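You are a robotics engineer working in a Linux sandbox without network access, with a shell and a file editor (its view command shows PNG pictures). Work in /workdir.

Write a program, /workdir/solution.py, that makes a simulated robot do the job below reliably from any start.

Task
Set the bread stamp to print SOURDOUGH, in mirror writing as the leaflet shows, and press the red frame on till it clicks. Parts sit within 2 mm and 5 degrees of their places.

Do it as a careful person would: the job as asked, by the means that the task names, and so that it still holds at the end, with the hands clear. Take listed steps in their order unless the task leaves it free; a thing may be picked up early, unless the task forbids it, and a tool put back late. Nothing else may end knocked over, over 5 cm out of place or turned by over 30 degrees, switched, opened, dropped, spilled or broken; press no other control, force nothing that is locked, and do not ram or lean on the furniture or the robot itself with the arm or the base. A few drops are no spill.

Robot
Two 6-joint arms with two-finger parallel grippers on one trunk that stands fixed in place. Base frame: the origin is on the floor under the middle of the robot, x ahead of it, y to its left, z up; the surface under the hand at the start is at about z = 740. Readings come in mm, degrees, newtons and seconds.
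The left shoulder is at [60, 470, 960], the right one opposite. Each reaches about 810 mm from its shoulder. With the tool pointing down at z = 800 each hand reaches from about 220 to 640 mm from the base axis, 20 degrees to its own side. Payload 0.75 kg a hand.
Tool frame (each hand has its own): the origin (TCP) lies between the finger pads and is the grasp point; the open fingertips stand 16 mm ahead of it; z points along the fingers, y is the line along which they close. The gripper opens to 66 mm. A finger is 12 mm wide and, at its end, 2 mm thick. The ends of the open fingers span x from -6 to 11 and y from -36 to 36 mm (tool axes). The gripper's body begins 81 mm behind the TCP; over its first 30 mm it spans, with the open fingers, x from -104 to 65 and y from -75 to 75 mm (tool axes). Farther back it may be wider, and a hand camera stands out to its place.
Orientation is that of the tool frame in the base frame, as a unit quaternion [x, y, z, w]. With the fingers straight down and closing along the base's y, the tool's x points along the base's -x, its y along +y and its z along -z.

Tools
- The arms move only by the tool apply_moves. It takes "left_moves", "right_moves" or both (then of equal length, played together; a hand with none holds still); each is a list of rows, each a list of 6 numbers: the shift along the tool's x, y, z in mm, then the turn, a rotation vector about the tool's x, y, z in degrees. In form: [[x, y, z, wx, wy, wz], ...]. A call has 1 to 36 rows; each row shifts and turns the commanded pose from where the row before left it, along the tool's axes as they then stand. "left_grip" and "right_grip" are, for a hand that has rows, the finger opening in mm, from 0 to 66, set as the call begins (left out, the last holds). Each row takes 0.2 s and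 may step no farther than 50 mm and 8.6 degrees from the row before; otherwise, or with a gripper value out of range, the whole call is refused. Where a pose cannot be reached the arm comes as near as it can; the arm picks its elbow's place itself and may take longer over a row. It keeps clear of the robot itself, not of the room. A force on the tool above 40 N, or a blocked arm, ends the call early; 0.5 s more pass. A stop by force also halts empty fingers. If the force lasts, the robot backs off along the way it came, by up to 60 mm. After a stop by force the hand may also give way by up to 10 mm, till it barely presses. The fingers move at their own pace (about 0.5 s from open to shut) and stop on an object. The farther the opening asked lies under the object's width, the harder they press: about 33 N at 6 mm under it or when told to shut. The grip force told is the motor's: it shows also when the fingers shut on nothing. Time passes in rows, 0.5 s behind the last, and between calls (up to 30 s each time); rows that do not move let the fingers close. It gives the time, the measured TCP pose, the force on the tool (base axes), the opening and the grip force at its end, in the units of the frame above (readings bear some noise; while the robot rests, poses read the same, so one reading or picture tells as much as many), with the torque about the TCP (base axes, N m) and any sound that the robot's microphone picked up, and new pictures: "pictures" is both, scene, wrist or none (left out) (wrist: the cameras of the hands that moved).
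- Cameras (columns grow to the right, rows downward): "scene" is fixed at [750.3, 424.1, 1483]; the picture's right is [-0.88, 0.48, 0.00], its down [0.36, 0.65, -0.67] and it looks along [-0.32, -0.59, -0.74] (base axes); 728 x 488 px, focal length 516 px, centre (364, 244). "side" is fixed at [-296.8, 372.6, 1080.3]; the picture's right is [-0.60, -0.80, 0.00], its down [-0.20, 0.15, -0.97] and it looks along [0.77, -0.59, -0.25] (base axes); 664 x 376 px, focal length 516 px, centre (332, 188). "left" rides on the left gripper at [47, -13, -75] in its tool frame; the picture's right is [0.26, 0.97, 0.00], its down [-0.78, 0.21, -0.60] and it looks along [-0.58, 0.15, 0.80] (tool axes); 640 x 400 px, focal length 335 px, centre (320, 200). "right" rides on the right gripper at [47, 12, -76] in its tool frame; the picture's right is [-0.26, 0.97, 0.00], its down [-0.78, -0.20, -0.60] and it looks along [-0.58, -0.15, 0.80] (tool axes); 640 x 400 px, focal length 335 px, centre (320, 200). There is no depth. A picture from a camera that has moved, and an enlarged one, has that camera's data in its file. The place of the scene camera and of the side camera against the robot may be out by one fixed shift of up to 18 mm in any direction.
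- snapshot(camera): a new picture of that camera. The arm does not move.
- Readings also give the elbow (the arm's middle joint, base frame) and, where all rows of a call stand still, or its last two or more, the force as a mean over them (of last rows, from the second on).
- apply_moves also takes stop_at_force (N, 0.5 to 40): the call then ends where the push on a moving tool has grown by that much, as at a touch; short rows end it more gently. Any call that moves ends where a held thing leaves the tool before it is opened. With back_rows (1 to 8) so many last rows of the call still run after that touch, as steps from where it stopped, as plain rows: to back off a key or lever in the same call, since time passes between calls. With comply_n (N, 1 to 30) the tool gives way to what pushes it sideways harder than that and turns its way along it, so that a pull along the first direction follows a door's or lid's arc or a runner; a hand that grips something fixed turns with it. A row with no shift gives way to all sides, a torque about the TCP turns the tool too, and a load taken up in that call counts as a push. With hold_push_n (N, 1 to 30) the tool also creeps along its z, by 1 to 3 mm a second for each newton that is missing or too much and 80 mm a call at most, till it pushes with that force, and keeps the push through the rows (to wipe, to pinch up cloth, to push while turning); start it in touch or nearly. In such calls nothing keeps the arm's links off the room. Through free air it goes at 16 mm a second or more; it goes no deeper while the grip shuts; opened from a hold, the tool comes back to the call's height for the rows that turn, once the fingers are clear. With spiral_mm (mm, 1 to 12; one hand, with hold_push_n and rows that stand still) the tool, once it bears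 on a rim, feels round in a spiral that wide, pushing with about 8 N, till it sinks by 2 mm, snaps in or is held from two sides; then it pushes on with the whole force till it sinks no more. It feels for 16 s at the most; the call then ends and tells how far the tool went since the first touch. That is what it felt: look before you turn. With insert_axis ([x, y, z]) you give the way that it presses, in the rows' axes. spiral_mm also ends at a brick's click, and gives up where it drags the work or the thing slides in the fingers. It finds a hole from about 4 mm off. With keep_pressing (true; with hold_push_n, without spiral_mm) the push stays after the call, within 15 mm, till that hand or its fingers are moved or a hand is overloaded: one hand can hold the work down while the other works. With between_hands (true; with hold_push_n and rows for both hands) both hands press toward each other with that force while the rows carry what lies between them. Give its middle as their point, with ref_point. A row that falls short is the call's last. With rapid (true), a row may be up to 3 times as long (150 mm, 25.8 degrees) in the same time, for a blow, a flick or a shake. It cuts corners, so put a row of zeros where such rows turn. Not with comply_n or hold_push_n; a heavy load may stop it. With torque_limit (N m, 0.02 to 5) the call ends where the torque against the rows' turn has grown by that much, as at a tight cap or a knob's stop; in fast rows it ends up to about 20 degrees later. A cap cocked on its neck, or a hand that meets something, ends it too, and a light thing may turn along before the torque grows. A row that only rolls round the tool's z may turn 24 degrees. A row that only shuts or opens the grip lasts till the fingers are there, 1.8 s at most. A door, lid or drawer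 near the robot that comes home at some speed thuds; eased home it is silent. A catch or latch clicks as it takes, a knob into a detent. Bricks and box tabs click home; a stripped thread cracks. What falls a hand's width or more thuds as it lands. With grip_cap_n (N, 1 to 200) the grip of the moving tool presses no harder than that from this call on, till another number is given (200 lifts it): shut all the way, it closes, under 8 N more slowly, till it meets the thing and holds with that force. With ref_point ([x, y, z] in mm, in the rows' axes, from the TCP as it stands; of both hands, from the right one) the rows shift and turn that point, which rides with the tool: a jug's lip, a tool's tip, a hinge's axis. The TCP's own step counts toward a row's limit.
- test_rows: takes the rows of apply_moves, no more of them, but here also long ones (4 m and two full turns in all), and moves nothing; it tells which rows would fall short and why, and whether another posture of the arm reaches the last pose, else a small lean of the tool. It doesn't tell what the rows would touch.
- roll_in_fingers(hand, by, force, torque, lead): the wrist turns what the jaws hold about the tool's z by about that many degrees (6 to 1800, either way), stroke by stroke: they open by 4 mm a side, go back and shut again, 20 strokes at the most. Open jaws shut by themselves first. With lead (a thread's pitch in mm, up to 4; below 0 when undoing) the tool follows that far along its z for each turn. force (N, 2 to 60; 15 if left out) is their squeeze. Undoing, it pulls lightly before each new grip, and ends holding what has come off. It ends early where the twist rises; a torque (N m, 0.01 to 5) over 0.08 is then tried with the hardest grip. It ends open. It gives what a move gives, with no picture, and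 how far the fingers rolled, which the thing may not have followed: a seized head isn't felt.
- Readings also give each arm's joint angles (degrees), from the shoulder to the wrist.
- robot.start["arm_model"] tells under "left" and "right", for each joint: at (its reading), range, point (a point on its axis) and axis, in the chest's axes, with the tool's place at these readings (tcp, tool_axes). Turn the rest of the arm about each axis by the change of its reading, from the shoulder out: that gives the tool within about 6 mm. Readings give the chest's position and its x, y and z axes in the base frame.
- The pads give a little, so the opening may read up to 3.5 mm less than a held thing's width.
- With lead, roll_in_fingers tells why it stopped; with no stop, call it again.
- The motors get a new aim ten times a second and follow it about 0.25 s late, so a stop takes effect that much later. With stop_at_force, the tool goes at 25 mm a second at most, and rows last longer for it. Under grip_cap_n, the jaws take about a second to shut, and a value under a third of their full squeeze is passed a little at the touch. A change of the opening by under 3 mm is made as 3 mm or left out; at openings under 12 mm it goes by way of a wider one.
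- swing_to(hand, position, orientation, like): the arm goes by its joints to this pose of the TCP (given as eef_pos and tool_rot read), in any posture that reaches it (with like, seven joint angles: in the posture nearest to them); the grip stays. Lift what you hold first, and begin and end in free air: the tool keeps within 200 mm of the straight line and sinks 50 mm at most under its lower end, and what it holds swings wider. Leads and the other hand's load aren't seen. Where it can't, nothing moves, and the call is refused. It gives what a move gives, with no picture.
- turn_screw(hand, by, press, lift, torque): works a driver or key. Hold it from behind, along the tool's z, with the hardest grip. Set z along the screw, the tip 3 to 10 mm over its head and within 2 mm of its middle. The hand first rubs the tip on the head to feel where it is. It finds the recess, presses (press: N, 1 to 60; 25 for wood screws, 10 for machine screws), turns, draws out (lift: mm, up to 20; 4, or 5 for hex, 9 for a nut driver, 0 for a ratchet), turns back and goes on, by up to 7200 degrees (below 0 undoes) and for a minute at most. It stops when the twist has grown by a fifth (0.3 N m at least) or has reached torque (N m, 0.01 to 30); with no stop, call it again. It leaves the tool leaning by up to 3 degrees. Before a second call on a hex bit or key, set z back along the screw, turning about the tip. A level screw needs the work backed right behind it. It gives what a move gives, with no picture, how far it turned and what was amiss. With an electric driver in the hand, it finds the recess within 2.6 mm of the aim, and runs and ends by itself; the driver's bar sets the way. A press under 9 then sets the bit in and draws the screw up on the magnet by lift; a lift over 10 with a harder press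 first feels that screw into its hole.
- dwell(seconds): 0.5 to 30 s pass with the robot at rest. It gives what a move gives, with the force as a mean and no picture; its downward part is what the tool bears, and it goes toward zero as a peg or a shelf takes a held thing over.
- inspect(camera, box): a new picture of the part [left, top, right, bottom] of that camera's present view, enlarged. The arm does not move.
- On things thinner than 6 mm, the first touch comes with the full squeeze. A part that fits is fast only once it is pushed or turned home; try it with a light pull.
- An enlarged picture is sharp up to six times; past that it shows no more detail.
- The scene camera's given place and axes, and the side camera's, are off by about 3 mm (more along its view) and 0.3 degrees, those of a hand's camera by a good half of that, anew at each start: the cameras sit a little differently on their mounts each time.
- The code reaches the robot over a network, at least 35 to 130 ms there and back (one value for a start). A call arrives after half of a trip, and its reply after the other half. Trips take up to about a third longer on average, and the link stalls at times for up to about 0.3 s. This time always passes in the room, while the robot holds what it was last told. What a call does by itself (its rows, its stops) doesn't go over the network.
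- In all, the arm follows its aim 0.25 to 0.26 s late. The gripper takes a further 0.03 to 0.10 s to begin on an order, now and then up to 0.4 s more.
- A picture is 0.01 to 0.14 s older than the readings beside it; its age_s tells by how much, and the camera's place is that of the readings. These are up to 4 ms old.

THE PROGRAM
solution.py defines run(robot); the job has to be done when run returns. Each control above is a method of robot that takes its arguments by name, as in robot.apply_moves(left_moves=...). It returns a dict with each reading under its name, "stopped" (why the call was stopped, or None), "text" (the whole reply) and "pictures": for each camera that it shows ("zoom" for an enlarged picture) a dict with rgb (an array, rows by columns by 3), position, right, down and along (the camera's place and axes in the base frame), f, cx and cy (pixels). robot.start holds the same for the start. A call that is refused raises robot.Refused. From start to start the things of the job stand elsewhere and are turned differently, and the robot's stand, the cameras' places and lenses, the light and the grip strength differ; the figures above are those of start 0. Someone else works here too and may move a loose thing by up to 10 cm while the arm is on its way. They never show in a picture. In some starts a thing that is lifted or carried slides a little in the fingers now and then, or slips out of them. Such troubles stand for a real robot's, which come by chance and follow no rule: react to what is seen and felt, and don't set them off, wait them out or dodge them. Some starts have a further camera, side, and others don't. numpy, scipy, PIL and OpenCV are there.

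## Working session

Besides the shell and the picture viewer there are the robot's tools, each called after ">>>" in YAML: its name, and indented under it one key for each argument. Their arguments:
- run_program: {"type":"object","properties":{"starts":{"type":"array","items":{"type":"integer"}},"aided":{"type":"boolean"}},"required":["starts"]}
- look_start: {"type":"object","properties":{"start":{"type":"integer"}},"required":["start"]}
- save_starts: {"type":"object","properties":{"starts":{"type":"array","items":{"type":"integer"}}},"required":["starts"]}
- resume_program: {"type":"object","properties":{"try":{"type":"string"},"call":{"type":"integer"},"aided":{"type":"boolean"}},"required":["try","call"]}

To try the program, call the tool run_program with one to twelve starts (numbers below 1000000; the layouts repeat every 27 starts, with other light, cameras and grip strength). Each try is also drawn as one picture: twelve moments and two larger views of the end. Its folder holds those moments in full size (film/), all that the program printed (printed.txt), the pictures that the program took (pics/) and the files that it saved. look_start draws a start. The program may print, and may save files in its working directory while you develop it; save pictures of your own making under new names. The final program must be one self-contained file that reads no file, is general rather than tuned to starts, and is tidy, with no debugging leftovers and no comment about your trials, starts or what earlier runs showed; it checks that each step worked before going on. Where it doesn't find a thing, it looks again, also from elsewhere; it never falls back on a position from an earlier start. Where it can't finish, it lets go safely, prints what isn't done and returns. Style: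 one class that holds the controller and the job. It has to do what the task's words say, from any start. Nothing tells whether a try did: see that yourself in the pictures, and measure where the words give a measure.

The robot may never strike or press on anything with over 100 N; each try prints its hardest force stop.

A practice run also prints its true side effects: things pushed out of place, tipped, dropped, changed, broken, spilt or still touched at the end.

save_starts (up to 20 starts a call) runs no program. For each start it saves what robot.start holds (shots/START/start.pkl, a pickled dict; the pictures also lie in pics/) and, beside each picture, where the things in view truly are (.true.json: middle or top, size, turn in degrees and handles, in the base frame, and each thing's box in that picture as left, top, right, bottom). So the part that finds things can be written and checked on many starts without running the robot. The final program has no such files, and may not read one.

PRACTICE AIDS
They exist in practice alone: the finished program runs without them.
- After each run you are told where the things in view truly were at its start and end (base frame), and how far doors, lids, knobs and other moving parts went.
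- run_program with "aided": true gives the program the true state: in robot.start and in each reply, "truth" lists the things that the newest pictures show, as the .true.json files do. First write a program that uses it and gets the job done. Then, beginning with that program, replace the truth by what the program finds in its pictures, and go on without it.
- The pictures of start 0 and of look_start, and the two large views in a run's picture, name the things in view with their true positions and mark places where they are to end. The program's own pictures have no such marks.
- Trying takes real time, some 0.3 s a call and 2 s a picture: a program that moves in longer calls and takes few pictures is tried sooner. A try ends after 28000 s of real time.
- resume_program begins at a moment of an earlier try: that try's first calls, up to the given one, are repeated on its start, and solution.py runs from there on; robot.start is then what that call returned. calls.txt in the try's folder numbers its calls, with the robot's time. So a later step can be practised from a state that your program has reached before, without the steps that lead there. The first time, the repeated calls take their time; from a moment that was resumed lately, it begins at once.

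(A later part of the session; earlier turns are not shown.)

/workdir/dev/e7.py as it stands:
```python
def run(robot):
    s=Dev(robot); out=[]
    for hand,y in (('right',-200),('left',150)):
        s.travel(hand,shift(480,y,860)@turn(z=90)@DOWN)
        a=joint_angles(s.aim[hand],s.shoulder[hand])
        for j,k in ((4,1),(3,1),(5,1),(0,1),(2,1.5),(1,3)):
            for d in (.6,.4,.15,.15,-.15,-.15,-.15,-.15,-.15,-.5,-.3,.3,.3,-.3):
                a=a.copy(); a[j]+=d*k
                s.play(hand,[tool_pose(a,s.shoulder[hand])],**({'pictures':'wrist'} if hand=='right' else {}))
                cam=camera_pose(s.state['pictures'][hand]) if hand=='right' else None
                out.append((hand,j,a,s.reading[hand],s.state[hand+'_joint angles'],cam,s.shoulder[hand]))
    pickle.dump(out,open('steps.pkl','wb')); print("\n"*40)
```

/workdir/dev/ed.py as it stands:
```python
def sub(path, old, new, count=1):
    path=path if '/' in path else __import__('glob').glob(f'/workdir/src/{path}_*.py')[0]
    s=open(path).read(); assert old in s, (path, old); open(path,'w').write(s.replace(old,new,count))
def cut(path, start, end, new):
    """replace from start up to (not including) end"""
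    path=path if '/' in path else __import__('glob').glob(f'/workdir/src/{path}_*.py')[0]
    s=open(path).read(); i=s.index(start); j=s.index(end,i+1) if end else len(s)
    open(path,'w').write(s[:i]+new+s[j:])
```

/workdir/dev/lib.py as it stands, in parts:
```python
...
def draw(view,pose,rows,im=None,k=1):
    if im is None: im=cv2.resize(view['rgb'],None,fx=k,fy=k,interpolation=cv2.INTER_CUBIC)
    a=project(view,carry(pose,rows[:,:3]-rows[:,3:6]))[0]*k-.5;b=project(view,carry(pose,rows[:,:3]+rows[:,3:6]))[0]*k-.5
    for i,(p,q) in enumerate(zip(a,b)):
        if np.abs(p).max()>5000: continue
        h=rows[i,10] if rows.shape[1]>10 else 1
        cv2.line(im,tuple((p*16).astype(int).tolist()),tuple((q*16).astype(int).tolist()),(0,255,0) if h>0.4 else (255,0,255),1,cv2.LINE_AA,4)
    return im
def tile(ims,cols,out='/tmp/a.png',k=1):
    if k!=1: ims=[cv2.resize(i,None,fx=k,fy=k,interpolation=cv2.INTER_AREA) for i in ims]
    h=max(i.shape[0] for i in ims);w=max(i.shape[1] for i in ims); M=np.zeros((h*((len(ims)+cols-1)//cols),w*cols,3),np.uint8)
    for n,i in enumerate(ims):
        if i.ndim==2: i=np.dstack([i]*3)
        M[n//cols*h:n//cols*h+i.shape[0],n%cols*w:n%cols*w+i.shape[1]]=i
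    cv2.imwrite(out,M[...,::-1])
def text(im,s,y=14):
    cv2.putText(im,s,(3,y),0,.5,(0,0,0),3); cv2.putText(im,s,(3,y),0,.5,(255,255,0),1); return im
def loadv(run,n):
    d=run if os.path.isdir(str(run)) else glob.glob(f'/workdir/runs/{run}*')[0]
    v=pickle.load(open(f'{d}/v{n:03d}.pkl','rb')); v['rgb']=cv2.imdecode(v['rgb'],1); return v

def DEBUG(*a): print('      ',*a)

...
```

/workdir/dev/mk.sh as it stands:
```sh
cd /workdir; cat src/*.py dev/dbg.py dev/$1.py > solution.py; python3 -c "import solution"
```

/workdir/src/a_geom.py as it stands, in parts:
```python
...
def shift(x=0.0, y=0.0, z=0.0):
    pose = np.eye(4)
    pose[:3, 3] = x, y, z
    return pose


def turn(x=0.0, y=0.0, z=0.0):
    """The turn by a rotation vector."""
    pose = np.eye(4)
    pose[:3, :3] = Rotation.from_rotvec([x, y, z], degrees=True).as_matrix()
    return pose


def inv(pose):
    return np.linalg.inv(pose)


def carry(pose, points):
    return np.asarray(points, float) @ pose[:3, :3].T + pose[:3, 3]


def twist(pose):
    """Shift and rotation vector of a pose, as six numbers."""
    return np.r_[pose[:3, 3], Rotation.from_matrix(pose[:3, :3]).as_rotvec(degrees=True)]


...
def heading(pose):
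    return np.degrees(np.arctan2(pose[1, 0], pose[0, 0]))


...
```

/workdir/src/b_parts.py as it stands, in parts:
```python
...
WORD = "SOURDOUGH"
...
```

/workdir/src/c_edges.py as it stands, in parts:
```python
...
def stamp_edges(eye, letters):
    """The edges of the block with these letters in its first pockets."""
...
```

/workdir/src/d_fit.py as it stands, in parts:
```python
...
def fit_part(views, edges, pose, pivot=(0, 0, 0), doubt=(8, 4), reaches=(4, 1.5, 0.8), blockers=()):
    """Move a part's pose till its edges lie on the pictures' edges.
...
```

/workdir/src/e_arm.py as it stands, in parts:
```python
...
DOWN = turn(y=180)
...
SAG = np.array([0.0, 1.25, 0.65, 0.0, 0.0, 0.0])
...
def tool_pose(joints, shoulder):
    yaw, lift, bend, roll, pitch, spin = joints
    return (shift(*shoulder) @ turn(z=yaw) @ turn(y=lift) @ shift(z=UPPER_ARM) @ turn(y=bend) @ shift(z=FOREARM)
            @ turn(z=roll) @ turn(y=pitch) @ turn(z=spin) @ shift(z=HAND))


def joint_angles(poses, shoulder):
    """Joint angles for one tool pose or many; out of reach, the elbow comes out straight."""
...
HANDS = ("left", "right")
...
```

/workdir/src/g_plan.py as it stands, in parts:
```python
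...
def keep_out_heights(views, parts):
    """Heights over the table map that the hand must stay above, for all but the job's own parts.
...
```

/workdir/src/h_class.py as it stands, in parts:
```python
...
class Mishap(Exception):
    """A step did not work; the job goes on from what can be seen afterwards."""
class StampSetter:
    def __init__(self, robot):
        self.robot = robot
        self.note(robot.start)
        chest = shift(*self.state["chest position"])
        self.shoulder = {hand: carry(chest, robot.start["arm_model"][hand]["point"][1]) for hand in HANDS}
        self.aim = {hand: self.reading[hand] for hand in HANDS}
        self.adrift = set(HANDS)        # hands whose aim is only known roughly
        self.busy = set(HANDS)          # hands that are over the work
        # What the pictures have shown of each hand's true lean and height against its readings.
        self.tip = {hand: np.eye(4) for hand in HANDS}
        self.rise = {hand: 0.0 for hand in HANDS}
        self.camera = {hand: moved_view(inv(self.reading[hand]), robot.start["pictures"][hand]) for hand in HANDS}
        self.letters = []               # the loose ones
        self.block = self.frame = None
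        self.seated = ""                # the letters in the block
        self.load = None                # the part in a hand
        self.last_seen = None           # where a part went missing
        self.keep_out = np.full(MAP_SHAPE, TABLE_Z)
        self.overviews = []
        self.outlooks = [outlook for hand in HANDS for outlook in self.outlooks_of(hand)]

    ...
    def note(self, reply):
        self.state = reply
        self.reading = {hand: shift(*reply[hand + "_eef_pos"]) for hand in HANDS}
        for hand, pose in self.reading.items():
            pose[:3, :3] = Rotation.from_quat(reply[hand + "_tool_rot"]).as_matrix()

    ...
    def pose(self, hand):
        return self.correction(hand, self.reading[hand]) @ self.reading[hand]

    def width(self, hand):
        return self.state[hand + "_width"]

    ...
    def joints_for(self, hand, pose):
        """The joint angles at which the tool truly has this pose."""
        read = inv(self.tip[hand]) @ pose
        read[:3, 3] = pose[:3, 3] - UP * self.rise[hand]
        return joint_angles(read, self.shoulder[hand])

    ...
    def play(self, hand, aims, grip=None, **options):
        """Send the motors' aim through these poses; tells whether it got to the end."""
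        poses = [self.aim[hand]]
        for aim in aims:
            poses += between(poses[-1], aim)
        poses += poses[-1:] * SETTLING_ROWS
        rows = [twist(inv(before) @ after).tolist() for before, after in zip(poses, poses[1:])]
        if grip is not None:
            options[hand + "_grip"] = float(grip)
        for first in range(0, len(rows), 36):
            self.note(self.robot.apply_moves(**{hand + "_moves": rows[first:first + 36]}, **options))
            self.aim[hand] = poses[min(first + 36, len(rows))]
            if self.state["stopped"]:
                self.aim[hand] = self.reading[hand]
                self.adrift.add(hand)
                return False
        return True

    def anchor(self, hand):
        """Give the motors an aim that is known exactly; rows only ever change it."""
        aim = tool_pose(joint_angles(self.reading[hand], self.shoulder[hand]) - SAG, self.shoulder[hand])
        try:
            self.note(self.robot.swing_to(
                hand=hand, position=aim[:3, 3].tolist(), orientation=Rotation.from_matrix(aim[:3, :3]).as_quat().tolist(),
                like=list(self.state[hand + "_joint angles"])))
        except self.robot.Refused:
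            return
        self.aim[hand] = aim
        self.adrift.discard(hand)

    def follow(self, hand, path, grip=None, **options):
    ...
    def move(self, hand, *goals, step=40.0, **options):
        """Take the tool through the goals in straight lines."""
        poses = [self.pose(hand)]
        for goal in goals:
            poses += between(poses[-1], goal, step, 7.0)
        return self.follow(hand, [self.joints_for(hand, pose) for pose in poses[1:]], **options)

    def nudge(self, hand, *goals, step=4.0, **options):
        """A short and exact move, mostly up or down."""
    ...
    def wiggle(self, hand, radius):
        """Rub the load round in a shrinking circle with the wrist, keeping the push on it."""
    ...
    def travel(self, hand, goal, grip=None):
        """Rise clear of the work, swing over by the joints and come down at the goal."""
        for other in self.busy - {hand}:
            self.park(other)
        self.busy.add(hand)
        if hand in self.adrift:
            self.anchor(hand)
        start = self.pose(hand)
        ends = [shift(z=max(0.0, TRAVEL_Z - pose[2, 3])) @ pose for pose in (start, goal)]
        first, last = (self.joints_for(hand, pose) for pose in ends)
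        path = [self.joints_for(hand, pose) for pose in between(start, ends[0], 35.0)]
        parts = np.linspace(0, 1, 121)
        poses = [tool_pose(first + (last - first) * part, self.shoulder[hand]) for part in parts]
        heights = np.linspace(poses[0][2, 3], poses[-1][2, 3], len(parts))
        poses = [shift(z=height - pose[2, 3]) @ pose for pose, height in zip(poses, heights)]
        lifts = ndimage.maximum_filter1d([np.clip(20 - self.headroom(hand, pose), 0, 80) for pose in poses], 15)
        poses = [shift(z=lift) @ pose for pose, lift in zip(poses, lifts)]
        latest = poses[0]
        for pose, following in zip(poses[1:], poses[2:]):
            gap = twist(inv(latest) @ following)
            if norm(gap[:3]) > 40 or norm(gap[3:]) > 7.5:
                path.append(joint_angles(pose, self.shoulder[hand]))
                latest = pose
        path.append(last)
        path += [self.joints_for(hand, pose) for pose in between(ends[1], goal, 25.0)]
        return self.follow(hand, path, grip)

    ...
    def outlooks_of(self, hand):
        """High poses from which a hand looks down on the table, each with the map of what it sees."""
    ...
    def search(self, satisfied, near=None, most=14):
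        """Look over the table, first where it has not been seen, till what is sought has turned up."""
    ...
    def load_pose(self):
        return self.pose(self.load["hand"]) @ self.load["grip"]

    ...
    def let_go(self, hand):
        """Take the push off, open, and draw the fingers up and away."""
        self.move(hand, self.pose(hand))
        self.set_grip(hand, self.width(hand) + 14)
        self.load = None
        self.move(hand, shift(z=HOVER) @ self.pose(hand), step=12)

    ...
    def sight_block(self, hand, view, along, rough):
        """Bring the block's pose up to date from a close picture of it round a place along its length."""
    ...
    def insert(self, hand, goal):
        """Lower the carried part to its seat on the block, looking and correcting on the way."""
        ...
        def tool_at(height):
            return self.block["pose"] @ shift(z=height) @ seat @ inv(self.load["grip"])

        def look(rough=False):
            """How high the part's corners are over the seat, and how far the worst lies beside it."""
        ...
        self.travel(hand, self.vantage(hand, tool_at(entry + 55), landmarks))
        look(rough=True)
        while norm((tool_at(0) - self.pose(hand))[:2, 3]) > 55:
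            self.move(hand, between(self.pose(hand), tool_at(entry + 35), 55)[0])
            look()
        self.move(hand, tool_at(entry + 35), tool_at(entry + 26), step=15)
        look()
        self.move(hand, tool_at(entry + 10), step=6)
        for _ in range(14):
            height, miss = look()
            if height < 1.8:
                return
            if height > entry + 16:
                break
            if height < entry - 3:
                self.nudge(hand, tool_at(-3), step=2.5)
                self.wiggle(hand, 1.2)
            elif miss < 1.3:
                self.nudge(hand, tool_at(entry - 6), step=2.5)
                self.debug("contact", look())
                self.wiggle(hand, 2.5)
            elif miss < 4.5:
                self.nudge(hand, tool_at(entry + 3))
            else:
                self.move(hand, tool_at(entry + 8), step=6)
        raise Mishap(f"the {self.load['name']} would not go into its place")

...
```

```bash
cd /workdir && cat > dev/brief.py <<'E'
import sys,re,glob
f=glob.glob(f'/workdir/runs/{sys.argv[1]}/printed.txt')[0]
line=''
for l in open(f):
    l=l.rstrip()
    m=re.match(r'\s+v(\d+) off \[(.*)\]',l)
    if m:
        v=[float(x) for x in m[2].split()]
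        if abs(v[0])+abs(v[1])<20: line+=f' ({v[0]:.1f},{v[1]:.1f},{v[2]:.1f}'+(f' r{v[3]:.0f},{v[4]:.0f},{v[5]:.0f}' if max(map(abs,v[3:]))>1.5 else '')+')'
        else: line+=f' v{m[1]}'
    elif 'contact' in l: line+='c'
    elif l.startswith('   t='):
        m=re.search(r'F \[(.*?)\](.*)',l); F=[float(x) for x in m[1].split(',')]
        if F[2]>7: line+=f' F{F[2]:.0f}'
        if m[2].strip(): line+=' '+m[2].strip()[:100]
    elif 'width' in l: line+=' w'+l.split()[-1]
    elif 'pitch' in l:
        m=re.search(r'\[(.*)\] (.*)',l); e=sorted(map(int,m[1].split(','))); line+=f' p{e[-1]}/{e[-2]}'
    elif re.match(r'\s+v\d+ (load|block|frame in)',l) or not l: pass
    elif l.startswith('TAKE'):
        print(line); line=re.sub(r'\s+',' ',re.sub(r' q .*','',l[5:]))
    else: print(line); line=l[:300]
print(line)
E
python3 dev/brief.py 016_start0 | cut -c1-700; python3 dev/brief.py 016_start8 | cut -c1-700
```

```text
t 55.8 [('D', array([554.,  57.]), -116), ('S', array([496., 131.]), 4), ('H', array([386., 197.]), 133), ('G', array([ 297., -256.]), -140), ('U', array([ 408., -296.]), 150), ('U', array([314., -31.]), 72), ('E', array([ 482., -290.]), -96), ('O', array([ 342., -217.]), 109), ('Y', array([ 320., -
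left S [496. 131.] 4 grasp [-0. 0. 28. 0. -0. 0.] w17.8 F9
right S [372. 32.] 60 grasp [ -2. 0. 29. 0. -10. 0.] w17.8 p37/13 v36 v37 (2.0,1.2,34.1) (0.5,0.6,18.4) F10 (-0.8,1.2,7.3)c (-0.6,0.6,6.8) F11 (-0.5,0.5,6.7)c (-0.8,0.5,1.1)
right O [ 342. -217.] 109 grasp [-0. 0. 28. 0. -0. 0.] w17.8 p91/18 v46 v47 (-0.7,0.3,30.6) (0.1,0.7,16.5) F9 (-1.1,1.1,7.1)c (-0.7,0.7,6.7) F11 (-0.5,0.6,6.5)c (-0.4,0.5,6.3) F11 (-0.3,0.3,6.2)c (1.7,0.3,-0.6 r0,-3,0)
right U [ 408. -296.] 150 grasp [-0. 0. 28. 0. -0. 0.] w17.8 p131/29 v58 v59 (2.5,-0.2,31.2) (1.5,0.7,14.5) (-1.5,0.3,9.7) (-0.1,1.1,10.1) F10 (-1.3,1.1,7.5)c (-1.0,0.9,7.3) F13 (-1.0,0.9,7.3)c (-0.7,0.7,7.1) F12 (-0.7,0.7,7.1)c (-0.6,0.6,7.0) F13 (-0.5,0.5,6.8)c (-0.4,0.4,6.8) (1.9,0.3,-0.2 r0,-4,-0)c (2.0,0.5,-0.4 r1,-5,0)
right R [ 407. -151.] 166 grasp [-0. 0. 28. 0. -0. 0.] w17.8 p134/65 v76 v77 (0.3,3.0,29.2) (0.6,2.4,11.7) (0.6,-0.3,4.0) F11 (2.1,0.3,-1.0 r-0,-4,0)
left D [554. 57.] -116 grasp [ -0. -4. 29. 16. -16. 89.] w15.8 F8
right D [372. 32.] -90 grasp [ 2. 0. 29. 0. 10. 0.] w17.8 p129/39 v87 v88 (1.2,1.1,30.1) (-0.2,1.7,14.8) (0.5,0.6,7.6) F11 (-0.3,0.5,6.2)c (0.1,0.3,0.1)
right O [372. -62.] 4 grasp [-0. 0. 28. 0. -0. 0.]
MISHAP the O is not where it was
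right O [403. -9.] 5 grasp [-1. 0. 29. 0. -5. 0.] w17.9 p153/43 v103 v104 (1.2,0.5,28.2) (0.2,-1.6,13.7) (0.7,-0.5,6.9) F11 (0.8,-0.5,6.8)c (0.8,-0.5,6.7) F12 (0.8,-0.5,6.7)c (0.1,-0.3,6.9) F14 (0.2,-0.2,6.9)c (0.3,-0.2,6.8 r2,-1,0) F12 (0.3,-0.2,6.7)c (-0.4,0.1,7.0 r2,0,1) F14 (0.6,-0.2,6.6 r2,-1,-0)c (0.8,-0.4,6.8 r2,-1,-1) F13 (0.6,-0.4,6.8 r2,-1,-0)c (-1.1,0.3,1.8 r2,-1,0)
right U [312. -20.] 73 grasp [ 2. 0. 29. 0. 10. 0.] w17.8 p117/55 v122 v123 (-3.1,1.1,29.6) (-1.3,2.5,13.8) (0.4,-0.2,4.1) F11 (0.2,0.3,0.4)
right G [ 305. -259.] -140 grasp [ -1. 0. 29. -11. 0. 180.] w17.8 F14
right G [396. -40.] 180 grasp [ 3. 0. 29. 0. 15. 0.] w17.8 p119/55 v133 v134 (2.2,-1.6,25.2) (-0.3,0.5,15.2) F11 (-0.8,0.8,6.8)c (-0.8,0.8,6.7) F13 (-0.8,0.8,6.6)c (-0.7,0.7,6.7) F13 (-0.7,0.7,6.6)c (-0.8,0.7,6.6) F13 (-0.8,0.6,6.6)c (-0.9,0.8,6.5 r-0,2,0) F12 (-0.9,0.8,6.4 r-0,2,0)c (-0.9,0.6,6.4 r-1,2,0) F13 (-0.9,0.7,6.3 r-0,2,0)c (0.2,0.3,0.1)
left H [386. 197.] 133 grasp [-0. -0. 28. 0. -0. 90.] w15.9 F9
right H [420. 56.] -120 grasp [ 5. -0. 29. 39. -0. 176.] w24.8 p122/39 v154 v155 (3.8,0.5,22.1) (1.1,3.7,12.4) (-1.3,2.9,8.0) (2.0,1.1,10.6 r-2,0,1) (-1.6,-0.1,6.3 r-3,2,0) (-0.2,-0.2,6.3 r-2,1,0) F13 (-2.7,0.1,3.5 r-2,3,1)c (0.5,0.1,4.5 r-2,1,1) F15 (-1.2,0.1,3.9 r-3,3,1) F12 (-1.7,0.1,3.9 r-3,3,1) F13 (-1.0,0.2,4.2 r-4,3,0) F14 (-1.3,0.0,4.3 r-4,4,1) F14 (-0.6,-0.1,4.6 r-5,4,1) F13 (-1.0,0.2,4.9 r-5,6,1) F10 (-1.3,0.0,5.0 r-6,6,1)c (-1.4,0.1,5.1 r-6,7,1) (-1.0,0.4,7.4 r-6,6,0) F11 (-4.9,4.1,9.7 r-6,7,-1)c
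MISHAP the H would not go into its place
seated SOURDOUG t 728.9

t 62.1 [('U', array([ 374., -156.]), 61), ('G', array([ 413., -157.]), -147), ('H', array([362., -66.]), 82), ('Y', array([ 342., -107.]), -88), ('E', array([ 486., -297.]), -101), ('D', array([ 408., -325.]), -137), ('U', array([ 550., -400.]), -158), ('R', array([587.,  90.]), -31), ('O', array([5
left S [297. -1.] 80 grasp [-1. 0. 29. 0. -5. 0.] w17.8 p38/11 v34 v35 (-2.4,-2.8,32.2) (0.7,-0.1,17.7) F9 (0.4,0.3,6.8)c (2.4,-0.2,-0.1 r-1,-3,-0)
left O [312. 56.] 113 grasp [ 0. -0. 28. 0. -0. 180.] w17.9 p74/1 v42 v43 (-0.9,-2.6,33.7) (1.6,-0.2,18.4) (-0.3,-0.1,6.5 r0,-2,-1) (-0.0,-0.0,1.6 r0,-2,-1)c (0.2,-0.1,0.8 r-1,-2,-0)
right U [ 550. -400.] -158 grasp [ 3. -0. 29. 23. -0. 178.] w17.8 p134/59 v51 v52 (5.6,0.3,28.1) (2.7,1.7,14.1) (-0.1,0.1,9.0) (1.0,0.1,2.1)c (-0.1,-0.3,0.8)
left R [587. 90.] -31 grasp [ -5. 0. 29. 0. -25. 0.] w17.8 p130/43 v60 v61 (-1.8,-1.7,32.5) (-1.3,0.7,18.4) (-0.3,0.3,10.1) (0.5,-0.3,0.8)c (-0.6,-0.4,1.2)
right D [ 408. -325.] -137 grasp [ 0. 1. 29. -5. -5. -90.] w15.8
left D [324. 56.] 150 grasp [-0. 0. 28. 0. -0. 0.] w17.8 p148/49 v72 v73 (-0.7,-1.6,32.5) (0.3,0.3,17.4) F8 (1.1,1.5,7.8)c (1.1,1.2,7.5) (1.1,1.1,7.5)c (0.8,0.8,7.2) F8 (0.7,0.8,7.1)c (0.5,0.6,7.0) F8 (0.5,0.6,7.0)c (0.4,0.5,6.9) F9 (0.4,0.5,6.9)c (1.2,0.3,0.4)
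left O [590. 21.] 79 grasp [ 1. 6. 29. -31. -25. -98.] w15.8
left O [324. 104.] 150 grasp [ 0. -0. 28. 0. -0. 180.] w17.8 p123/44 v91 (1.6,1.5,33.0) (2.4,-0.6,16.4) (-0.5,0.7,10.7) F9 (0.6,1.9,7.9)c (0.2,-0.1,1.2)
right U [ 374. -156.] 61 grasp [-0. -1. 29. 5. -5. 90.] w15.8
left U [324. 56.] -30 grasp [-0. 0. 28. 0. -0. 0.] w17.8 p151/57 v102 v103 (-0.8,-2.5,35.0) (1.2,-0.1,18.4) F8 (0.7,1.9,8.0)c (0.4,0.5,6.6) F9 (0.3,0.4,6.6)c (1.2,-0.4,-0.1)
right G [ 413. -157.] -147 grasp [-0. -1. 29. 5. -5. 90.] w15.8
left G [324. 56.] -30 grasp [-0. 0. 28. 0. -0. 0.] w17.8 p158/66 v115 v116 (-1.5,-2.9,33.2) (-0.1,0.3,16.4) (1.0,0.3,0.8)c (1.5,-0.5,-0.4 r-2,-1,0)
left H [362. -66.] 82 grasp [ 3. 0. 29. 0. 15. 0.] w17.8 p135/38 v123 v124 (-2.0,-5.6,31.2) (0.7,0.7,17.2) F8 (1.2,2.3,7.8 r3,-0,-0)c (-0.5,0.9,1.0 r2,1,0)
seated SOURDOUGH t 578.8
```

```bash
cd /workdir && grep -n -A22 "v77 off" runs/016_start0/printed.txt | cut -c1-140 | grep -v block | head -16; cat > /tmp/a.py <<'E'
exec(open('/workdir/dev/lib.py').read())
for run in ('016_start0','016_start8'):
  L=pickle.load(open(f'runs/{run}/log.pkl','rb'))
  n=0
  for hand,t,q0,a0,path,a,q,F,r,w,free,sag in L:
    if F[2]<6.5 and len(path)<=2 and abs(path[-1][2]-q0[2])<1e-6 and abs(path[-1][1]-q0[1])>1e-4:
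        print(hand[0],round(t),'want',(path[-1]-q0)[[1,3,4]],'dq',(q-q0)[:5],'q0-a0',(q0-a0)[1:3],'q-a',(q-a)[1:5],'F',F[2])
E
python3 /tmp/a.py
```

```text
173:      v77 off [16.84 29.45 47.22 -0.4  -0.15  0.62]
174-   t=301.2 r n=4 err [ 3.51  0.31 -4.78] q [-0.17  0.54 -0.05 -0.06 -1.14 -0.58] F [1.3, 0.7, 2.8]  
176-      v78 off [ 0.28  3.04 29.17  0.62  0.63  0.38]
177-   t=302.9 r n=2 err [ 2.52 -0.89 -5.91] q [-0.25  0.69 -0.12  0.05 -0.75 -0.59] F [-6.7, -4.4, 2.2]  
179-      v79 off [ 0.64  2.35 11.7  -0.28  0.45  0.35]
180-   t=304.3 r n=1 err [ 0.22 -0.03 -6.56] q [-0.05  0.82 -0.23  0.1  -0.33 -0.16] F [-9.3, -6.2, 2.8]  
181-      v80 load moved [ 0.4  -0.4  -0.08 -0.12 -1.2  -0.2 ]
183-      v80 off [ 0.63 -0.31  4.05 -1.14 -0.6  -0.13]
184-   t=306.2 r n=3 err [0.49 0.67 3.14] q [ 0.01 -0.19 -0.29  0.03  0.39  0.09] F [-12.8, -8.2, 11.4]  
185-      v81 load moved [ 2.62  0.26 -1.22  0.78 -3.6   0.35]
187-      v81 off [ 2.09  0.31 -0.98 -0.22 -3.88  0.29]
188-   t=311.8 r n=1 err [0.  0.  0.1] q [ 0.   -0.01 -0.   -0.    0.01  0.  ] F [4.4, 3.4, 5.4]  
189-   t=315.3 r n=5 err [ 1.4  0.6 -3.6] q [-0.05  0.42 -0.07  0.05 -0.56 -0.42] F [0.9, 0.0, -4.1]  
190-TAKE left D [554.  57.] -116 grasp [ -0.  -4.  29.  16. -16.  89.] q [-43.  71.  40.  11.  49. -22.] cpu 35.3
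191-   t=319.6 r n=14 err [ 2.   -1.12  0.97] q [-0.36 -0.47  0.23  0.09 -0.94 -0.54] F [5.0, 2.1, 1.5]  
192-   t=323.9 l n=16 err [-2.39 -2.59 -4.19] q [-0.38  0.84 -0.96  0.16  0.79 -0.44] F [-7.0, 4.6, 2.2]  
l 74 want [ 0.19 -0.03  0.36] dq [ 0.01  0.28 -0.02 -0.04  0.32] q0-a0 [0.21 0.75] q-a [ 0.54  0.63  0.06 -0.16] F 2.6
r 150 want [ 0.3  -0.12  0.6 ] dq [-0.02  0.23  0.   -0.09  0.46] q0-a0 [0.14 0.66] q-a [ 0.38  0.65  0.22 -0.26] F 3.5
r 207 want [-0.18 -0.17  0.74] dq [-0.   -0.13 -0.1  -0.54  0.5 ] q0-a0 [0.79 0.34] q-a [ 2.1   0.55 -0.17 -0.36] F -4.9
r 229 want [ 0.42  0.48 -0.4 ] dq [-0.01  0.47  0.12  0.75 -0.94] q0-a0 [0.84 0.8 ] q-a [ 0.5   0.77  0.06 -0.42] F 3.3
r 231 want [-0.12 -0.29  0.37] dq [ 0.01 -0.19  0.29 -0.48 -0.3 ] q0-a0 [0.5  0.77] q-a [ 1.98  0.94  0.01 -0.79] F -4.9
r 283 want [-0.49 -0.01  0.71] dq [-0.14 -0.51  0.04 -0.04 -0.17] q0-a0 [1.07 0.39] q-a [ 2.04  0.69 -0.03 -1.  ] F -4.8
r 304 want [0.11 0.55 0.3 ] dq [-0.05  0.93 -0.23  0.65 -0.02] q0-a0 [1.14 0.61] q-a [ 1.27  0.42 -0.1  -0.45] F 2.8
l 330 want [-0.35 -0.01 -0.23] dq [-0.02 -0.04 -0.35  0.07  0.16] q0-a0 [0.99 0.2 ] q-a [2.36 0.3  0.08 0.51] F -4.3
r 372 want [0.43 0.25 0.05] dq [ 0.02  0.76  0.05  0.07 -0.34] q0-a0 [0.9  0.23] q-a [ 0.78  0.7  -0.37 -0.43] F 1.9
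r 403 want [-0.31  0.31  0.66] dq [-0.02 -0.1   0.35  0.35 -0.29] q0-a0 [0.54 1.09] q-a [ 2.26  1.   -0.15 -1.07] F -4.5
r 420 want [0.3  0.23 0.12] dq [ 0.02  0.75 -0.11  0.35 -0.37] q0-a0 [0.91 0.25] q-a [ 0.9   0.54 -0.08 -0.61] F 3.8
r 473 want [-0.5   0.24  0.68] dq [-0.02 -0.06 -0.14  0.06  0.05] q0-a0 [0.69 1.14] q-a [ 2.49  0.51 -0.38 -0.74] F -4.6
r 491 want [0.28 0.15 0.49] dq [ 0.01  0.97 -0.13  0.25  0.24] q0-a0 [ 1.13 -0.05] q-a [ 1.14  0.52 -0.11 -0.38] F 1.8
r 516 want [-0.66 -0.03  1.38] dq [-0.11 -0.38 -0.1  -0.17  0.63] q0-a0 [1.2 0.5] q-a [ 2.34  0.55 -0.12 -0.87] F -4.7
r 543 want [-0.49  0.27  1.04] dq [ 0.02  0.04 -0.08  0.26  0.65] q0-a0 [0.91 0.7 ] q-a [ 2.58  0.57 -0.21 -0.51] F -4.4
r 653 want [-0.73  0.48  0.63] dq [-0.17  0.01 -0.05  1.26 -0.05] q0-a0 [1.25 0.58] q-a [ 2.79  0.6   0.58 -0.8 ] F -5.5
r 666 want [0.24 0.96 0.49] dq [-0.24  1.21 -1.32  1.22  0.66] q0-a0 [ 1.56 -0.61] q-a [ 1.42 -0.67  0.06  0.06] F 5.3
r 668 want [-0.31  0.01  1.08] dq [-0.15 -0.19 -0.15  0.01  1.19] q0-a0 [ 1.42 -0.67] q-a [ 2.17  0.5  -0.01 -0.01] F -1.2
r 670 want [ 0.1   0.8  -0.12] dq [-0.04  0.36  0.44  1.47 -1.07] q0-a0 [2.17 0.5 ] q-a [ 0.73  1.09  0.47 -0.82] F 3.8
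r 672 want [-0.52 -0.61  0.65] dq [-0.01 -0.33  0.72 -0.03 -0.4 ] q0-a0 [0.73 1.09] q-a [ 2.23  1.37  0.78 -1.17] F -6.0
r 722 want [-0.59 -0.5   0.72] dq [-0.08  0.12 -0.77 -0.15  0.77] q0-a0 [ 1.05 -0.9 ] q-a [ 2.76 -0.12  0.54 -0.07] F -0.5
l 135 want [ 0.77  0.38 -0.41] dq [ 0.03  1.13 -0.28  0.51 -0.07] q0-a0 [0.5 0.8] q-a [ 0.81  0.37 -0.07  0.45] F 1.7
l 137 want [ 0.48 -0.11 -0.52] dq [ 0.    0.5   0.05 -0.01 -0.56] q0-a0 [0.81 0.37] q-a [0.48 0.7  0.21 0.08] F 2.4
r 173 want [ 0.37  0.6  -0.85] dq [ 0.03  0.26  0.58  0.51 -1.41] q0-a0 [0.56 1.47] q-a [ 0.34  1.23 -0.29 -0.45] F 1.8
l 199 want [-0.18  0.03 -0.26] dq [ 0.03 -0.01 -0.28  0.25  0.25] q0-a0 [0.65 0.58] q-a [2.22 0.37 0.17 0.63] F -4.2
l 215 want [ 0.95 -0.84 -0.49] dq [ 0.01  1.06 -0.03 -0.79 -0.66] q0-a0 [0.24 0.69] q-a [ 0.55  0.62  0.25 -0.05] F 2.4
l 335 want [-0.2   0.18 -0.47] dq [-0.03 -0.05  0.08  0.01 -0.51] q0-a0 [0.59 0.83] q-a [ 2.2   0.73 -0.35  0.08] F -5.7
l 374 want [ 0.6   0.67 -0.35] dq [ 0.02  0.54  0.13  0.77 -0.58] q0-a0 [0.65 0.17] q-a [ 0.39  0.78 -0.11 -0.11] F 1.7
r 402 want [0.27 0.05 0.22] dq [-0.01  0.01  0.06  0.   -0.07] q0-a0 [0.08 0.83] q-a [ 0.18  0.71 -0.16 -0.41] F 3.1
```

```bash
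cd /workdir && python3 - <<'E'
exec(open('/workdir/dev/ed.py').read())
sub('h','''        self.adrift = set(HANDS)        # hands whose aim is only known roughly
''','')
sub('h','''                self.adrift.add(hand)
''','')
sub('h','''        self.adrift.discard(hand)
''','')
sub('h','''        if hand in self.adrift:
            self.anchor(hand)
''','''        self.anchor(hand)
''')
sub('h','''rows only ever change it."""''','''rows only ever change it, and their errors add up."""''')
cut('h','        for _ in range(14):\n            height, miss = look()','        raise Mishap(f"the {self.load[\'name\']} would not go','''        for _ in range(14):
            height, miss = look()
            if height > entry + 16:
                break
            if height < entry - 3:
                self.nudge(hand, tool_at(-2), step=2.5)
                return
            if miss < 1.2 and height > entry + 0.5:
                self.nudge(hand, tool_at(entry - 4), step=2.5)
            elif miss < 1.7 and height < entry + 0.5:
                self.debug("wiggle")
                self.wiggle(hand, 7.0)
            elif miss < 4.5:
                self.nudge(hand, tool_at(entry + 3))
            else:
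                self.move(hand, tool_at(entry + 8), step=6)
''')
open('/workdir/dev/dbg.py','w').write('''
import pickle,time,glob
np.set_printoptions(precision=2,suppress=True,linewidth=200)
def DEBUG(*a): print('      ',*a)
class Counted:
    def __init__(s,robot): s.r=robot; s.n=0; s.start=robot.start; s.Refused=robot.Refused
    def __getattr__(s,name):
        def call(**k):
            s.n+=1; r=getattr(s.r,name)(**k)
            heard=[l for l in r.get('text','').split('\\n') if any(w in l.lower() for w in ('sound','heard','click','thud'))]
            if heard or r.get('stopped'): print('HEARD',s.n,heard,r.get('stopped'),{k:v for k,v in r.items() if 'sound' in k})
            return r
        return call
class Dev(StampSetter):
    def __init__(s,robot,resume=None):
        s.n=0; s.log=[]
        if resume:
            s.__dict__.update(pickle.load(open(resume,'rb'))); s.robot=Counted(robot); s.robot.n=int(resume[-7:-4])
            if 'left_eef_pos' in robot.start: s.note(robot.start)
            s.outlooks=[o for hand in HANDS for o in s.outlooks_of(hand)]
        else: super().__init__(Counted(robot))
    def checkpoint(s,what):
        print('      checkpoint',s.robot.n,what)
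        d={k:v for k,v in s.__dict__.items() if k not in('robot','outlooks','overviews','log')}
        d['state']={k:v for k,v in s.state.items() if k!='pictures'}; d['overviews']=[]
        pickle.dump(d,open(f'ck{s.robot.n:03d}.pkl','wb'))
    def view(s,hand,points=None):
        v=super().view(hand,points); s.n+=1; v['n']=s.n
        pickle.dump({**v,'clear':np.packbits(v['clear']),'rgb':cv2.imencode('.png',v['rgb'])[1],'tool':s.pose(hand),'read':s.reading[hand],'width':s.width(hand),'hand':hand,'load':s.load,'block':s.block,'frame':s.frame,'seated':s.seated},open(f'v{s.n:03d}.pkl','wb'))
        return v
    def follow(s,hand,path,grip=None,**o):
        q0=joint_angles(s.reading[hand],s.shoulder[hand]); a0=joint_angles(s.aim[hand],s.shoulder[hand])
        r=super().follow(hand,path,grip,**o)
        q=joint_angles(s.reading[hand],s.shoulder[hand]); a=joint_angles(s.aim[hand],s.shoulder[hand])
        s.log.append((hand,s.state['t'],q0,a0,np.array(path),a,q,s.state[hand+'_contact_force'],r,s.width(hand),True,SAG))
        e=s.reading[hand][:3,3]-tool_pose(path[-1],s.shoulder[hand])[:3,3]
        print(f"   t={s.state['t']:.1f} #{s.robot.n} {hand[0]} n={len(path)} err",e,'q',q-path[-1],'F',s.state[hand+'_contact_force'])
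        return r
    def debug(s,*a): print(f'      v{s.n}',*a)
    def bring(s,*a):
        s.checkpoint('bring'); return super().bring(*a)
    def take(s,hand,part,grasp):
        g=grasp@DOWN; tilt=np.degrees(np.arcsin(grasp[2,0])); spin=np.degrees(np.arctan2(-grasp[0,1],grasp[1,1]))
        print('TAKE',hand,part['name'],part['pose'][:2,3].round(),round(heading(part['pose'])),f'spin {spin:.0f} tilt {tilt:.0f} x {grasp[0,3]:.0f}','q',s.joints_for(hand,part['pose']@grasp).round(),'cpu',round(time.process_time(),1))
        super().take(hand,part,grasp); print('   width',s.width(hand))
    def sight_load(s,view):
        g=s.load['grip']; super().sight_load(view); d=twist(inv(g)@s.load['grip'])
        if np.abs(d).max()>.7: s.debug('load moved',d)
    def dump(s): pickle.dump(s.log,open('log.pkl','wb'))
''')
sub('/workdir/dev/lib.py',"v['rgb']=cv2.imdecode(v['rgb'],1); return v","v['rgb']=cv2.imdecode(v['rgb'],1)\n    if v['clear'].ndim==1: v['clear']=np.unpackbits(v['clear']).reshape(v['rgb'].shape[:2])\n    return v")
sub('/workdir/dev/brief.py',"elif 'contact' in l: line+='c'","elif 'wiggle' in l: line+='W'\n    elif 'checkpoint' in l: pass")
open('/workdir/dev/e8.py','w').write('''
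def run(robot):
    class R: start=pickle.load(open('/workdir/shots/8/start.pkl','rb')); Refused=robot.Refused
    s=Dev(R); s.robot=Counted(robot); s.robot.n=336; s.note(robot.start); s.aim=dict(s.reading); s.busy={'left'}
    ov,letters,b,f=pickle.load(open('/workdir/runs/016_start8/ov.pkl','rb'))
    s.keep_out=keep_out_heights(ov,letters+[b,f]); s.frame=f; s.seated=WORD; s.letters=[l for l in letters if l['name'] in 'EY']
    s.block=loadv_block()
    def fit(hand,goal):
        s.insert(hand,goal); s.checkpoint('inserted')
        v=s.view(hand); s.sight_load(v); s.sight_block(hand,v,0,False); s.debug('off',twist(inv(s.block['pose'])@s.load_pose()))
        p=s.pose(hand)
        for d in (6,12,18):
            s.nudge(hand,shift(z=-d)@p); print(s.state['text'][-400:])
            v=s.view(hand); s.sight_load(v); s.sight_block(hand,v,0,False); s.debug('off',twist(inv(s.block['pose'])@s.load_pose()))
        s.let_go(hand); s.view(hand); s.done=True
    s.done=False
    for _ in range(4):
        if s.done: break
        g=s.block['pose']
        s.bring([s.frame],[g,g@turn(z=180)],fit)
    print("\\n"*40)
def loadv_block(): return pickle.load(open('/workdir/runs/016_start8/v128.pkl','rb'))['block']
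''')
E
sh dev/mk.sh e8; tail -3 runs/016_start8/calls.txt
```

```text
334 575.3 s apply_moves
335 576.8 s apply_moves
336 578.8 s apply_moves
```

>>> resume_program:
  try: "016_start8"
  call: 336

```text
start 8: the program crashed; ended at 608 s after 15 calls; force stops 0; side effects: bs frame is still touched; picture: runs/017_start8/film.png
truly, at the start (base frame, mm): bread stamp block middle [428.0, 83.0, 758.0], turned 70.0 degrees; letter s block middle [292.0, 10.0, 753.0], turned 77.0 degrees; letter o block middle [583.0, 17.0, 753.0], turned -104.0 degrees; letter u block middle [549.0, -396.0, 753.0], turned -156.0 degrees; letter r block middle [584.0, 85.0, 753.0], turned -34.0 degrees; letter d block middle [406.0, -319.0, 753.0], turned -133.0 degrees; letter o block middle [306.0, 64.0, 753.0], turned -70.0 degrees; letter u block middle [369.0, -147.0, 753.0], turned 63.0 degrees; letter g block middle [415.0, -155.0, 753.0], turned -143.0 degrees; letter h block middle [353.0, -67.0, 753.0], turned -101.0 degrees; stamp frame middle [550.0, -191.0, 745.0], turned 86.0 degrees; letter y block middle [327.0, -105.0, 753.0], turned -85.0 degrees; thermometer middle [362.0, 255.0, 748.0], turned -82.0 degrees; letter e block middle [482.0, -285.0, 753.0], turned -98.0 degrees; green mailer right inner wall middle [401.0, 354.0, 741.0], turned to 0.0 degrees (shut 90.0, open 0.0); green mailer right wall top middle [401.0, 385.0, 741.0], turned to 0.0 degrees (shut 90.0, open 0.0)
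truly, at the end (base frame, mm): bread stamp block middle [435.0, 77.0, 758.0], turned 68.0 degrees; letter s block middle [404.0, 0.0, 774.0], turned -112.0 degrees; letter o block middle [443.0, 97.0, 774.0], turned 68.0 degrees; letter u block middle [419.0, 39.0, 774.0], turned -112.0 degrees; letter r block middle [427.0, 58.0, 774.0], turned -112.0 degrees; letter d block middle [435.0, 77.0, 774.0], turned -112.0 degrees; letter o block middle [411.0, 19.0, 774.0], turned 68.0 degrees; letter u block middle [450.0, 116.0, 774.0], turned -112.0 degrees; letter g block middle [458.0, 136.0, 774.0], turned -112.0 degrees; letter h block middle [466.0, 155.0, 774.0], turned 68.0 degrees; stamp frame middle [332.0, 96.0, 848.0], turned 76.0 degrees; letter y block middle [327.0, -105.0, 753.0], turned -85.0 degrees; thermometer middle [362.0, 255.0, 748.0], turned -82.0 degrees; green mailer right front ear middle [320.0, 427.0, 741.0], turned to -0.0 degrees (shut 90.0, open 0.0); green mailer right outer wall middle [401.0, 418.0, 741.0], turned to -0.0 degrees (shut 90.0, open 0.0); green mailer right wall top middle [401.0, 385.0, 741.0], turned to 0.0 degrees (shut 90.0, open 0.0)
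truly, parts that move: green mailer right inner wall turns from 90 (shut) to 0 (open) degrees: 0 at the start, 0 to 0 on the way, 0 at the end; green mailer right wall top turns from 90 (shut) to 0 (open) degrees: 0 at the start, 0 to 0 on the way, 0 at the end; green mailer right front ear turns from 90 (shut) to 0 (open) degrees: -0 at the start, -0 to -0 on the way, -0 at the end; green mailer right outer wall turns from 90 (shut) to 0 (open) degrees: -0 at the start, -0 to -0 on the way, -0 at the end; green mailer front wall turns from 90 (shut) to 0 (open) degrees: 0 at the start, 0 to 0 on the way, 0 at the end
      checkpoint 336 bring
TAKE right frame [ 554. -209.] -96 spin 180 tilt -20 x 34 q [ 18.  59.  66.  24.  49. -80.] cpu 5.3
   t=585.3 #338 l n=17 err [ 0.5 -1.5  4.7] q [-0.39 -0.82 -0.17  0.12 -0.27  0.06] F [4.1, -1.1, 1.9]
   t=590.2 #340 r n=15 err [ 0.77 -1.72  0.74] q [-0.17 -0.04 -0.11 -0.15  0.14  0.24] F [-2.4, -0.7, -0.5]
       pitch [11, 28, 46, 58, 45, 33, 26] 0.78
   t=594.1 #342 r n=9 err [1.59 0.53 2.09] q [-0.07 -0.02 -0.4   0.11  0.33  0.06] F [2.2, 0.2, 3.4]
       pitch [-4, 16, 36, 52, 36, 27, 20] 0.71
   t=596.9 #344 r n=4 err [-0.88  0.61 -0.55] q [ 0.11 -0.1   0.36  0.11 -0.42  0.01] F [-11.6, -5.2, 3.0]
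   t=598.8 #345 r n=4 err [ 0.18 -0.42  5.96] q [-0.06 -0.64 -0.11 -0.3   0.87  0.51] F [-12.0, -5.5, 13.1]
   t=600.3 #346 r n=2 err [ 0.13 -0.38  6.06] q [-0.01 -0.7  -0.02 -0.46  0.74  0.46] F [-8.0, -5.7, 12.8]
   t=603.3 #348 r n=3 err [-2.1 -1.3 -1.4] q [ 0.03  0.06  0.04 -0.48  0.52  0.07] F [-0.8, -0.8, -6.6]
   width 43.1
   t=607.9 #350 r n=13 err [-0.62 -1.63 -2.19] q [-0.04  0.04  0.25  0.12  0.12 -0.48] F [-0.6, -2.0, -2.5]
      v3 frame in hand 0.65
      v3 load moved [ 3.47  1.68  7.77  0.68 -0.8  -0.33]
       pitch [-30, -33, -40, -31, -28, -35, -26] 0.39
Traceback (most recent call last):
  File "solution.py", line 1418, in run
    s.bring([s.frame],[g,g@turn(z=180)],fit)
    ~~~~~~~^^^^^^^^^^^^^^^^^^^^^^^^^^^^^^^^^
  File "solution.py", line 1390, in bring
    s.checkpoint('bring'); return super().bring(*a)
                                  ~~~~~~~~~~~~~^^^^
  File "solution.py", line 1171, in bring
    finish(hand, place)
    ~~~~~~^^^^^^^^^^^^^
  File "solution.py", line 1407, in fit
    s.insert(hand,goal); s.checkpoint('inserted')
    ~~~~~~~~^^^^^^^^^^^
  File "solution.py", line 1310, in insert
    look(rough=True)
    ~~~~^^^^^^^^^^^^
  File "solution.py", line 1303, in look
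    self.sight_block(hand, view, seat[0, 3], rough)
    ~~~~~~~~~~~~~~~~^^^^^^^^^^^^^^^^^^^^^^^^^^^^^^^
  File "solution.py", line 1282, in sight_block
    raise Mishap("the block is not where it was")
<run_path>.Mishap: the block is not where it was
```

```bash
cd /workdir && cat > /tmp/a.py <<'E'
exec(open('/workdir/dev/lib.py').read())
ims=[]
for n in (1,2,3):
    v=loadv('017_start8',n)
    g=v['frame']['pose'] if n<3 else v['tool']@v['load']['grip']
    p,sc,rows=fit_part([v],frame_edges,g,(0,0,0),(12,4),(11,4,1.5,.8))
    print(n,sc,twist(p),twist(inv(g)@p))
    im=draw(v,p,rows)
    ims.append(text(im,str(n)))
b=v['block']['pose']; ims.append(draw(v,b,stamp_edges(carry(inv(b),v['position']),WORD)))
tile(ims,2)
E
python3 /tmp/a.py
```

```text
1 0.778694515475341 [ 543.08 -197.93  732.55    2.26   -5.9   -94.59] [ -9.34 -11.81  -7.45   5.25  -2.01   1.7 ]
2 0.7072583501896114 [ 543.98 -180.9   735.63   -0.27    1.51  -94.18] [-10.33  13.72  -4.37  -1.16   0.73   0.49]
3 0.6606542867749178 [ 337.09   91.68  846.25   -0.52   -1.28 -106.95] [ 5.36  1.64  7.94  0.62 -0.61 -0.33]
```

View /tmp/a.png

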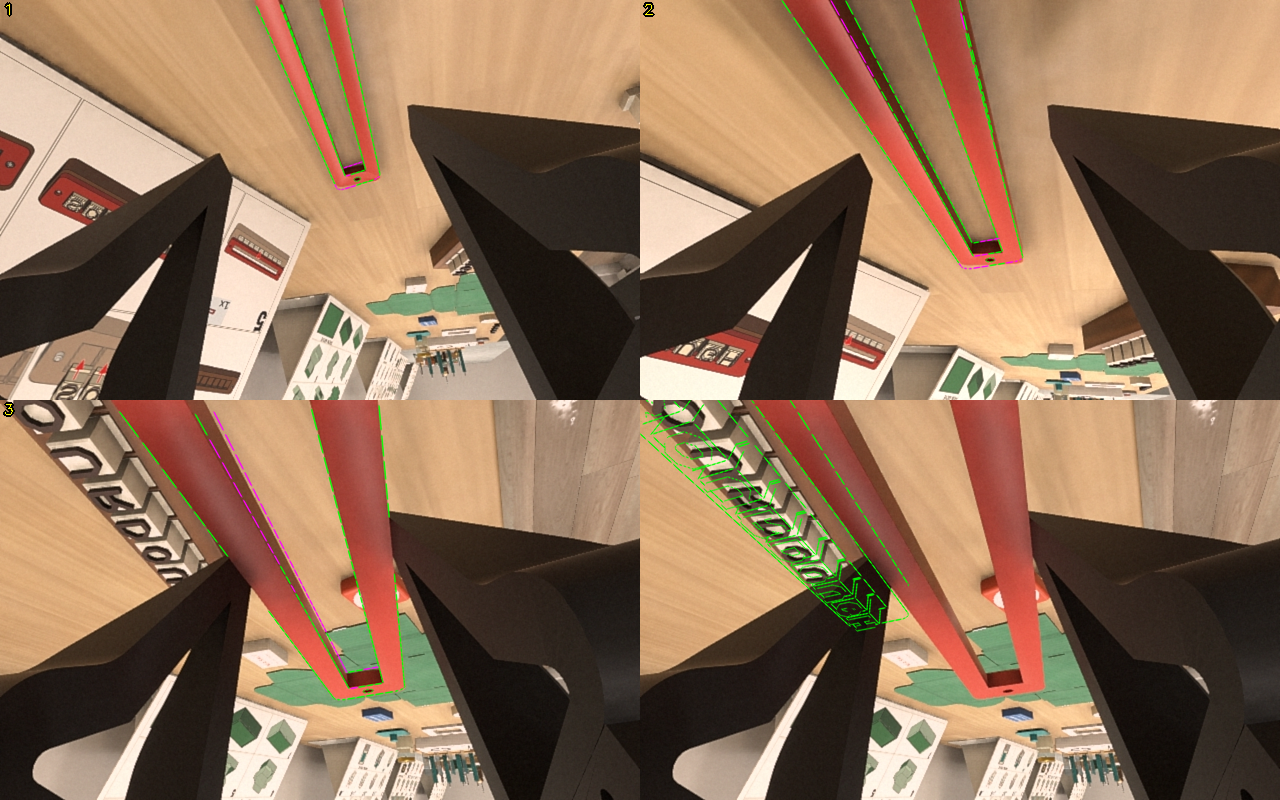

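```bash
cd /workdir && cat dev/cal.py dev/t3.py | head -90; cat > /tmp/a.py <<'E'
exec(open('/workdir/dev/lib.py').read())
ims=[]
for run,n,box_ in (('017_start8',2,(220,150,420,275)),('017_start8',3,(270,200,430,300)),('013_start0',48,(490,0,640,100)),('017_start8',3,(100,0,420,200))):
    v=loadv(run,n); x0,y0,x1,y1=box_
    ims.append(cv2.resize(v['rgb'][y0:y1,x0:x1],(640,400),interpolation=cv2.INTER_CUBIC))
tile(ims,2)
E
python3 /tmp/a.py
```

```text
exec(open('/workdir/dev/lib.py').read())
SRC=open('/workdir/src/c_edges.py').read()
SRC=SRC.replace("OUTLINES = {letter: glyph_outline(letter) for letter in GLYPHS}","")
def calibrate(groups,edges_of,params,setter,pivot=(0,0,0),iters=6,reach=.8):
    # groups: [views,pose,tag]
    names=list(params); x=np.array([params[n] for n in names],float)
    def model(x):
        g=dict(globals()); g.update(setter(dict(zip(names,x)))); exec(SRC,g); return g
    for it in range(iters):
        g0=model(x); gs=[model(x+0.002*np.eye(len(x))[k]) for k in range(len(x))]
        A=[];b=[];W=[]
        for gi,G in enumerate(groups):
            for v in G[0]:
                eye=carry(inv(G[1]),v['position']); r0=edges_of(g0,G[2])(eye)
                f=edge_candidates(v,G[1],r0,np.array(pivot,float),reach,())
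                if f is None: continue
                rows,motion,offset,strength,pm=f
                J=np.zeros((len(rows),len(x)+6*len(groups)))
                for k,g in enumerate(gs):
                    r1=edges_of(g,G[2])(eye); D=r1[None,:,:3]-rows[:,None,:3]; d=norm(D); j=d.argmin(1)
                    dd=D[np.arange(len(rows)),j]; dd[d.min(1)>.05]=0
                    J[:,k]=(dd*motion[:,:3]).sum(1)/.002
                J[:,len(x)+6*gi:len(x)+6*gi+6]=motion
                w=np.maximum(pm*.8,.12)[:,None]*(2 if it<iters//2 else 1); vote=strength*np.exp(-.5*(offset/w)**2); sh=vote/(vote.sum(1,keepdims=True)+.15)
                A.append(J); W.append(sh.sum(1)/w[:,0]**2); b.append((sh*offset).sum(1)/(sh.sum(1)+1e-9))
        A=np.vstack(A);b=np.concatenate(b);W=np.concatenate(W)
        N=(A.T*W)@A+np.eye(A.shape[1])*1e-1; s=np.linalg.solve(N,(A.T*W)@b)
        x+=s[:len(x)]
        for gi,G in enumerate(groups): G[1]=G[1]@shift(*pivot)@untwist(s[len(x)+6*gi:len(x)+6*gi+6])@shift(*-np.array(pivot))
        print(it,round(W.sum()),' '.join(f'{n}={v:.2f}' for n,v in zip(names,x)))
    print('sd',np.sqrt(np.diag(np.linalg.inv(N)))[:len(x)])
    return model(x)
exec(open('/workdir/dev/cal.py').read())
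groups=[[vs[1:]+vs[:1],P,None] for vs,P in pickle.load(open('/tmp/keepb.pkl','rb'))]
def setter(p): return dict(BLOCK=(p['L'],p['W'],30.),BLOCK_CORNER=p['cr'],MOUTH=(p['mx'],p['my']),CHAMFER=p['ch'],POCKET_DEPTH=p['d'],PIN=(p['px'],p['pr'],p['ph']))
g=calibrate(groups,lambda g,t:g['block_edges'],dict(L=113,W=26.7,cr=8,mx=9.7,my=14.2,ch=1,d=7.5,px=102,pr=3,ph=6),setter,iters=14,reach=1.2)
ims=[]
for vs,P,_ in groups:
    print(twist(P@inv(shift(479,-119,770)@turn(z=-93)))[3:],P[:3,3])
    for v in vs[:-1]:
        _,sc,rows=fit_part([v],g['block_edges'],P,(40,0,0),doubt=(1e-3,1e-3),reaches=(.6,)); print(sc)
        ims.append(draw(v,P,rows))
tile(ims[1:],2)
```

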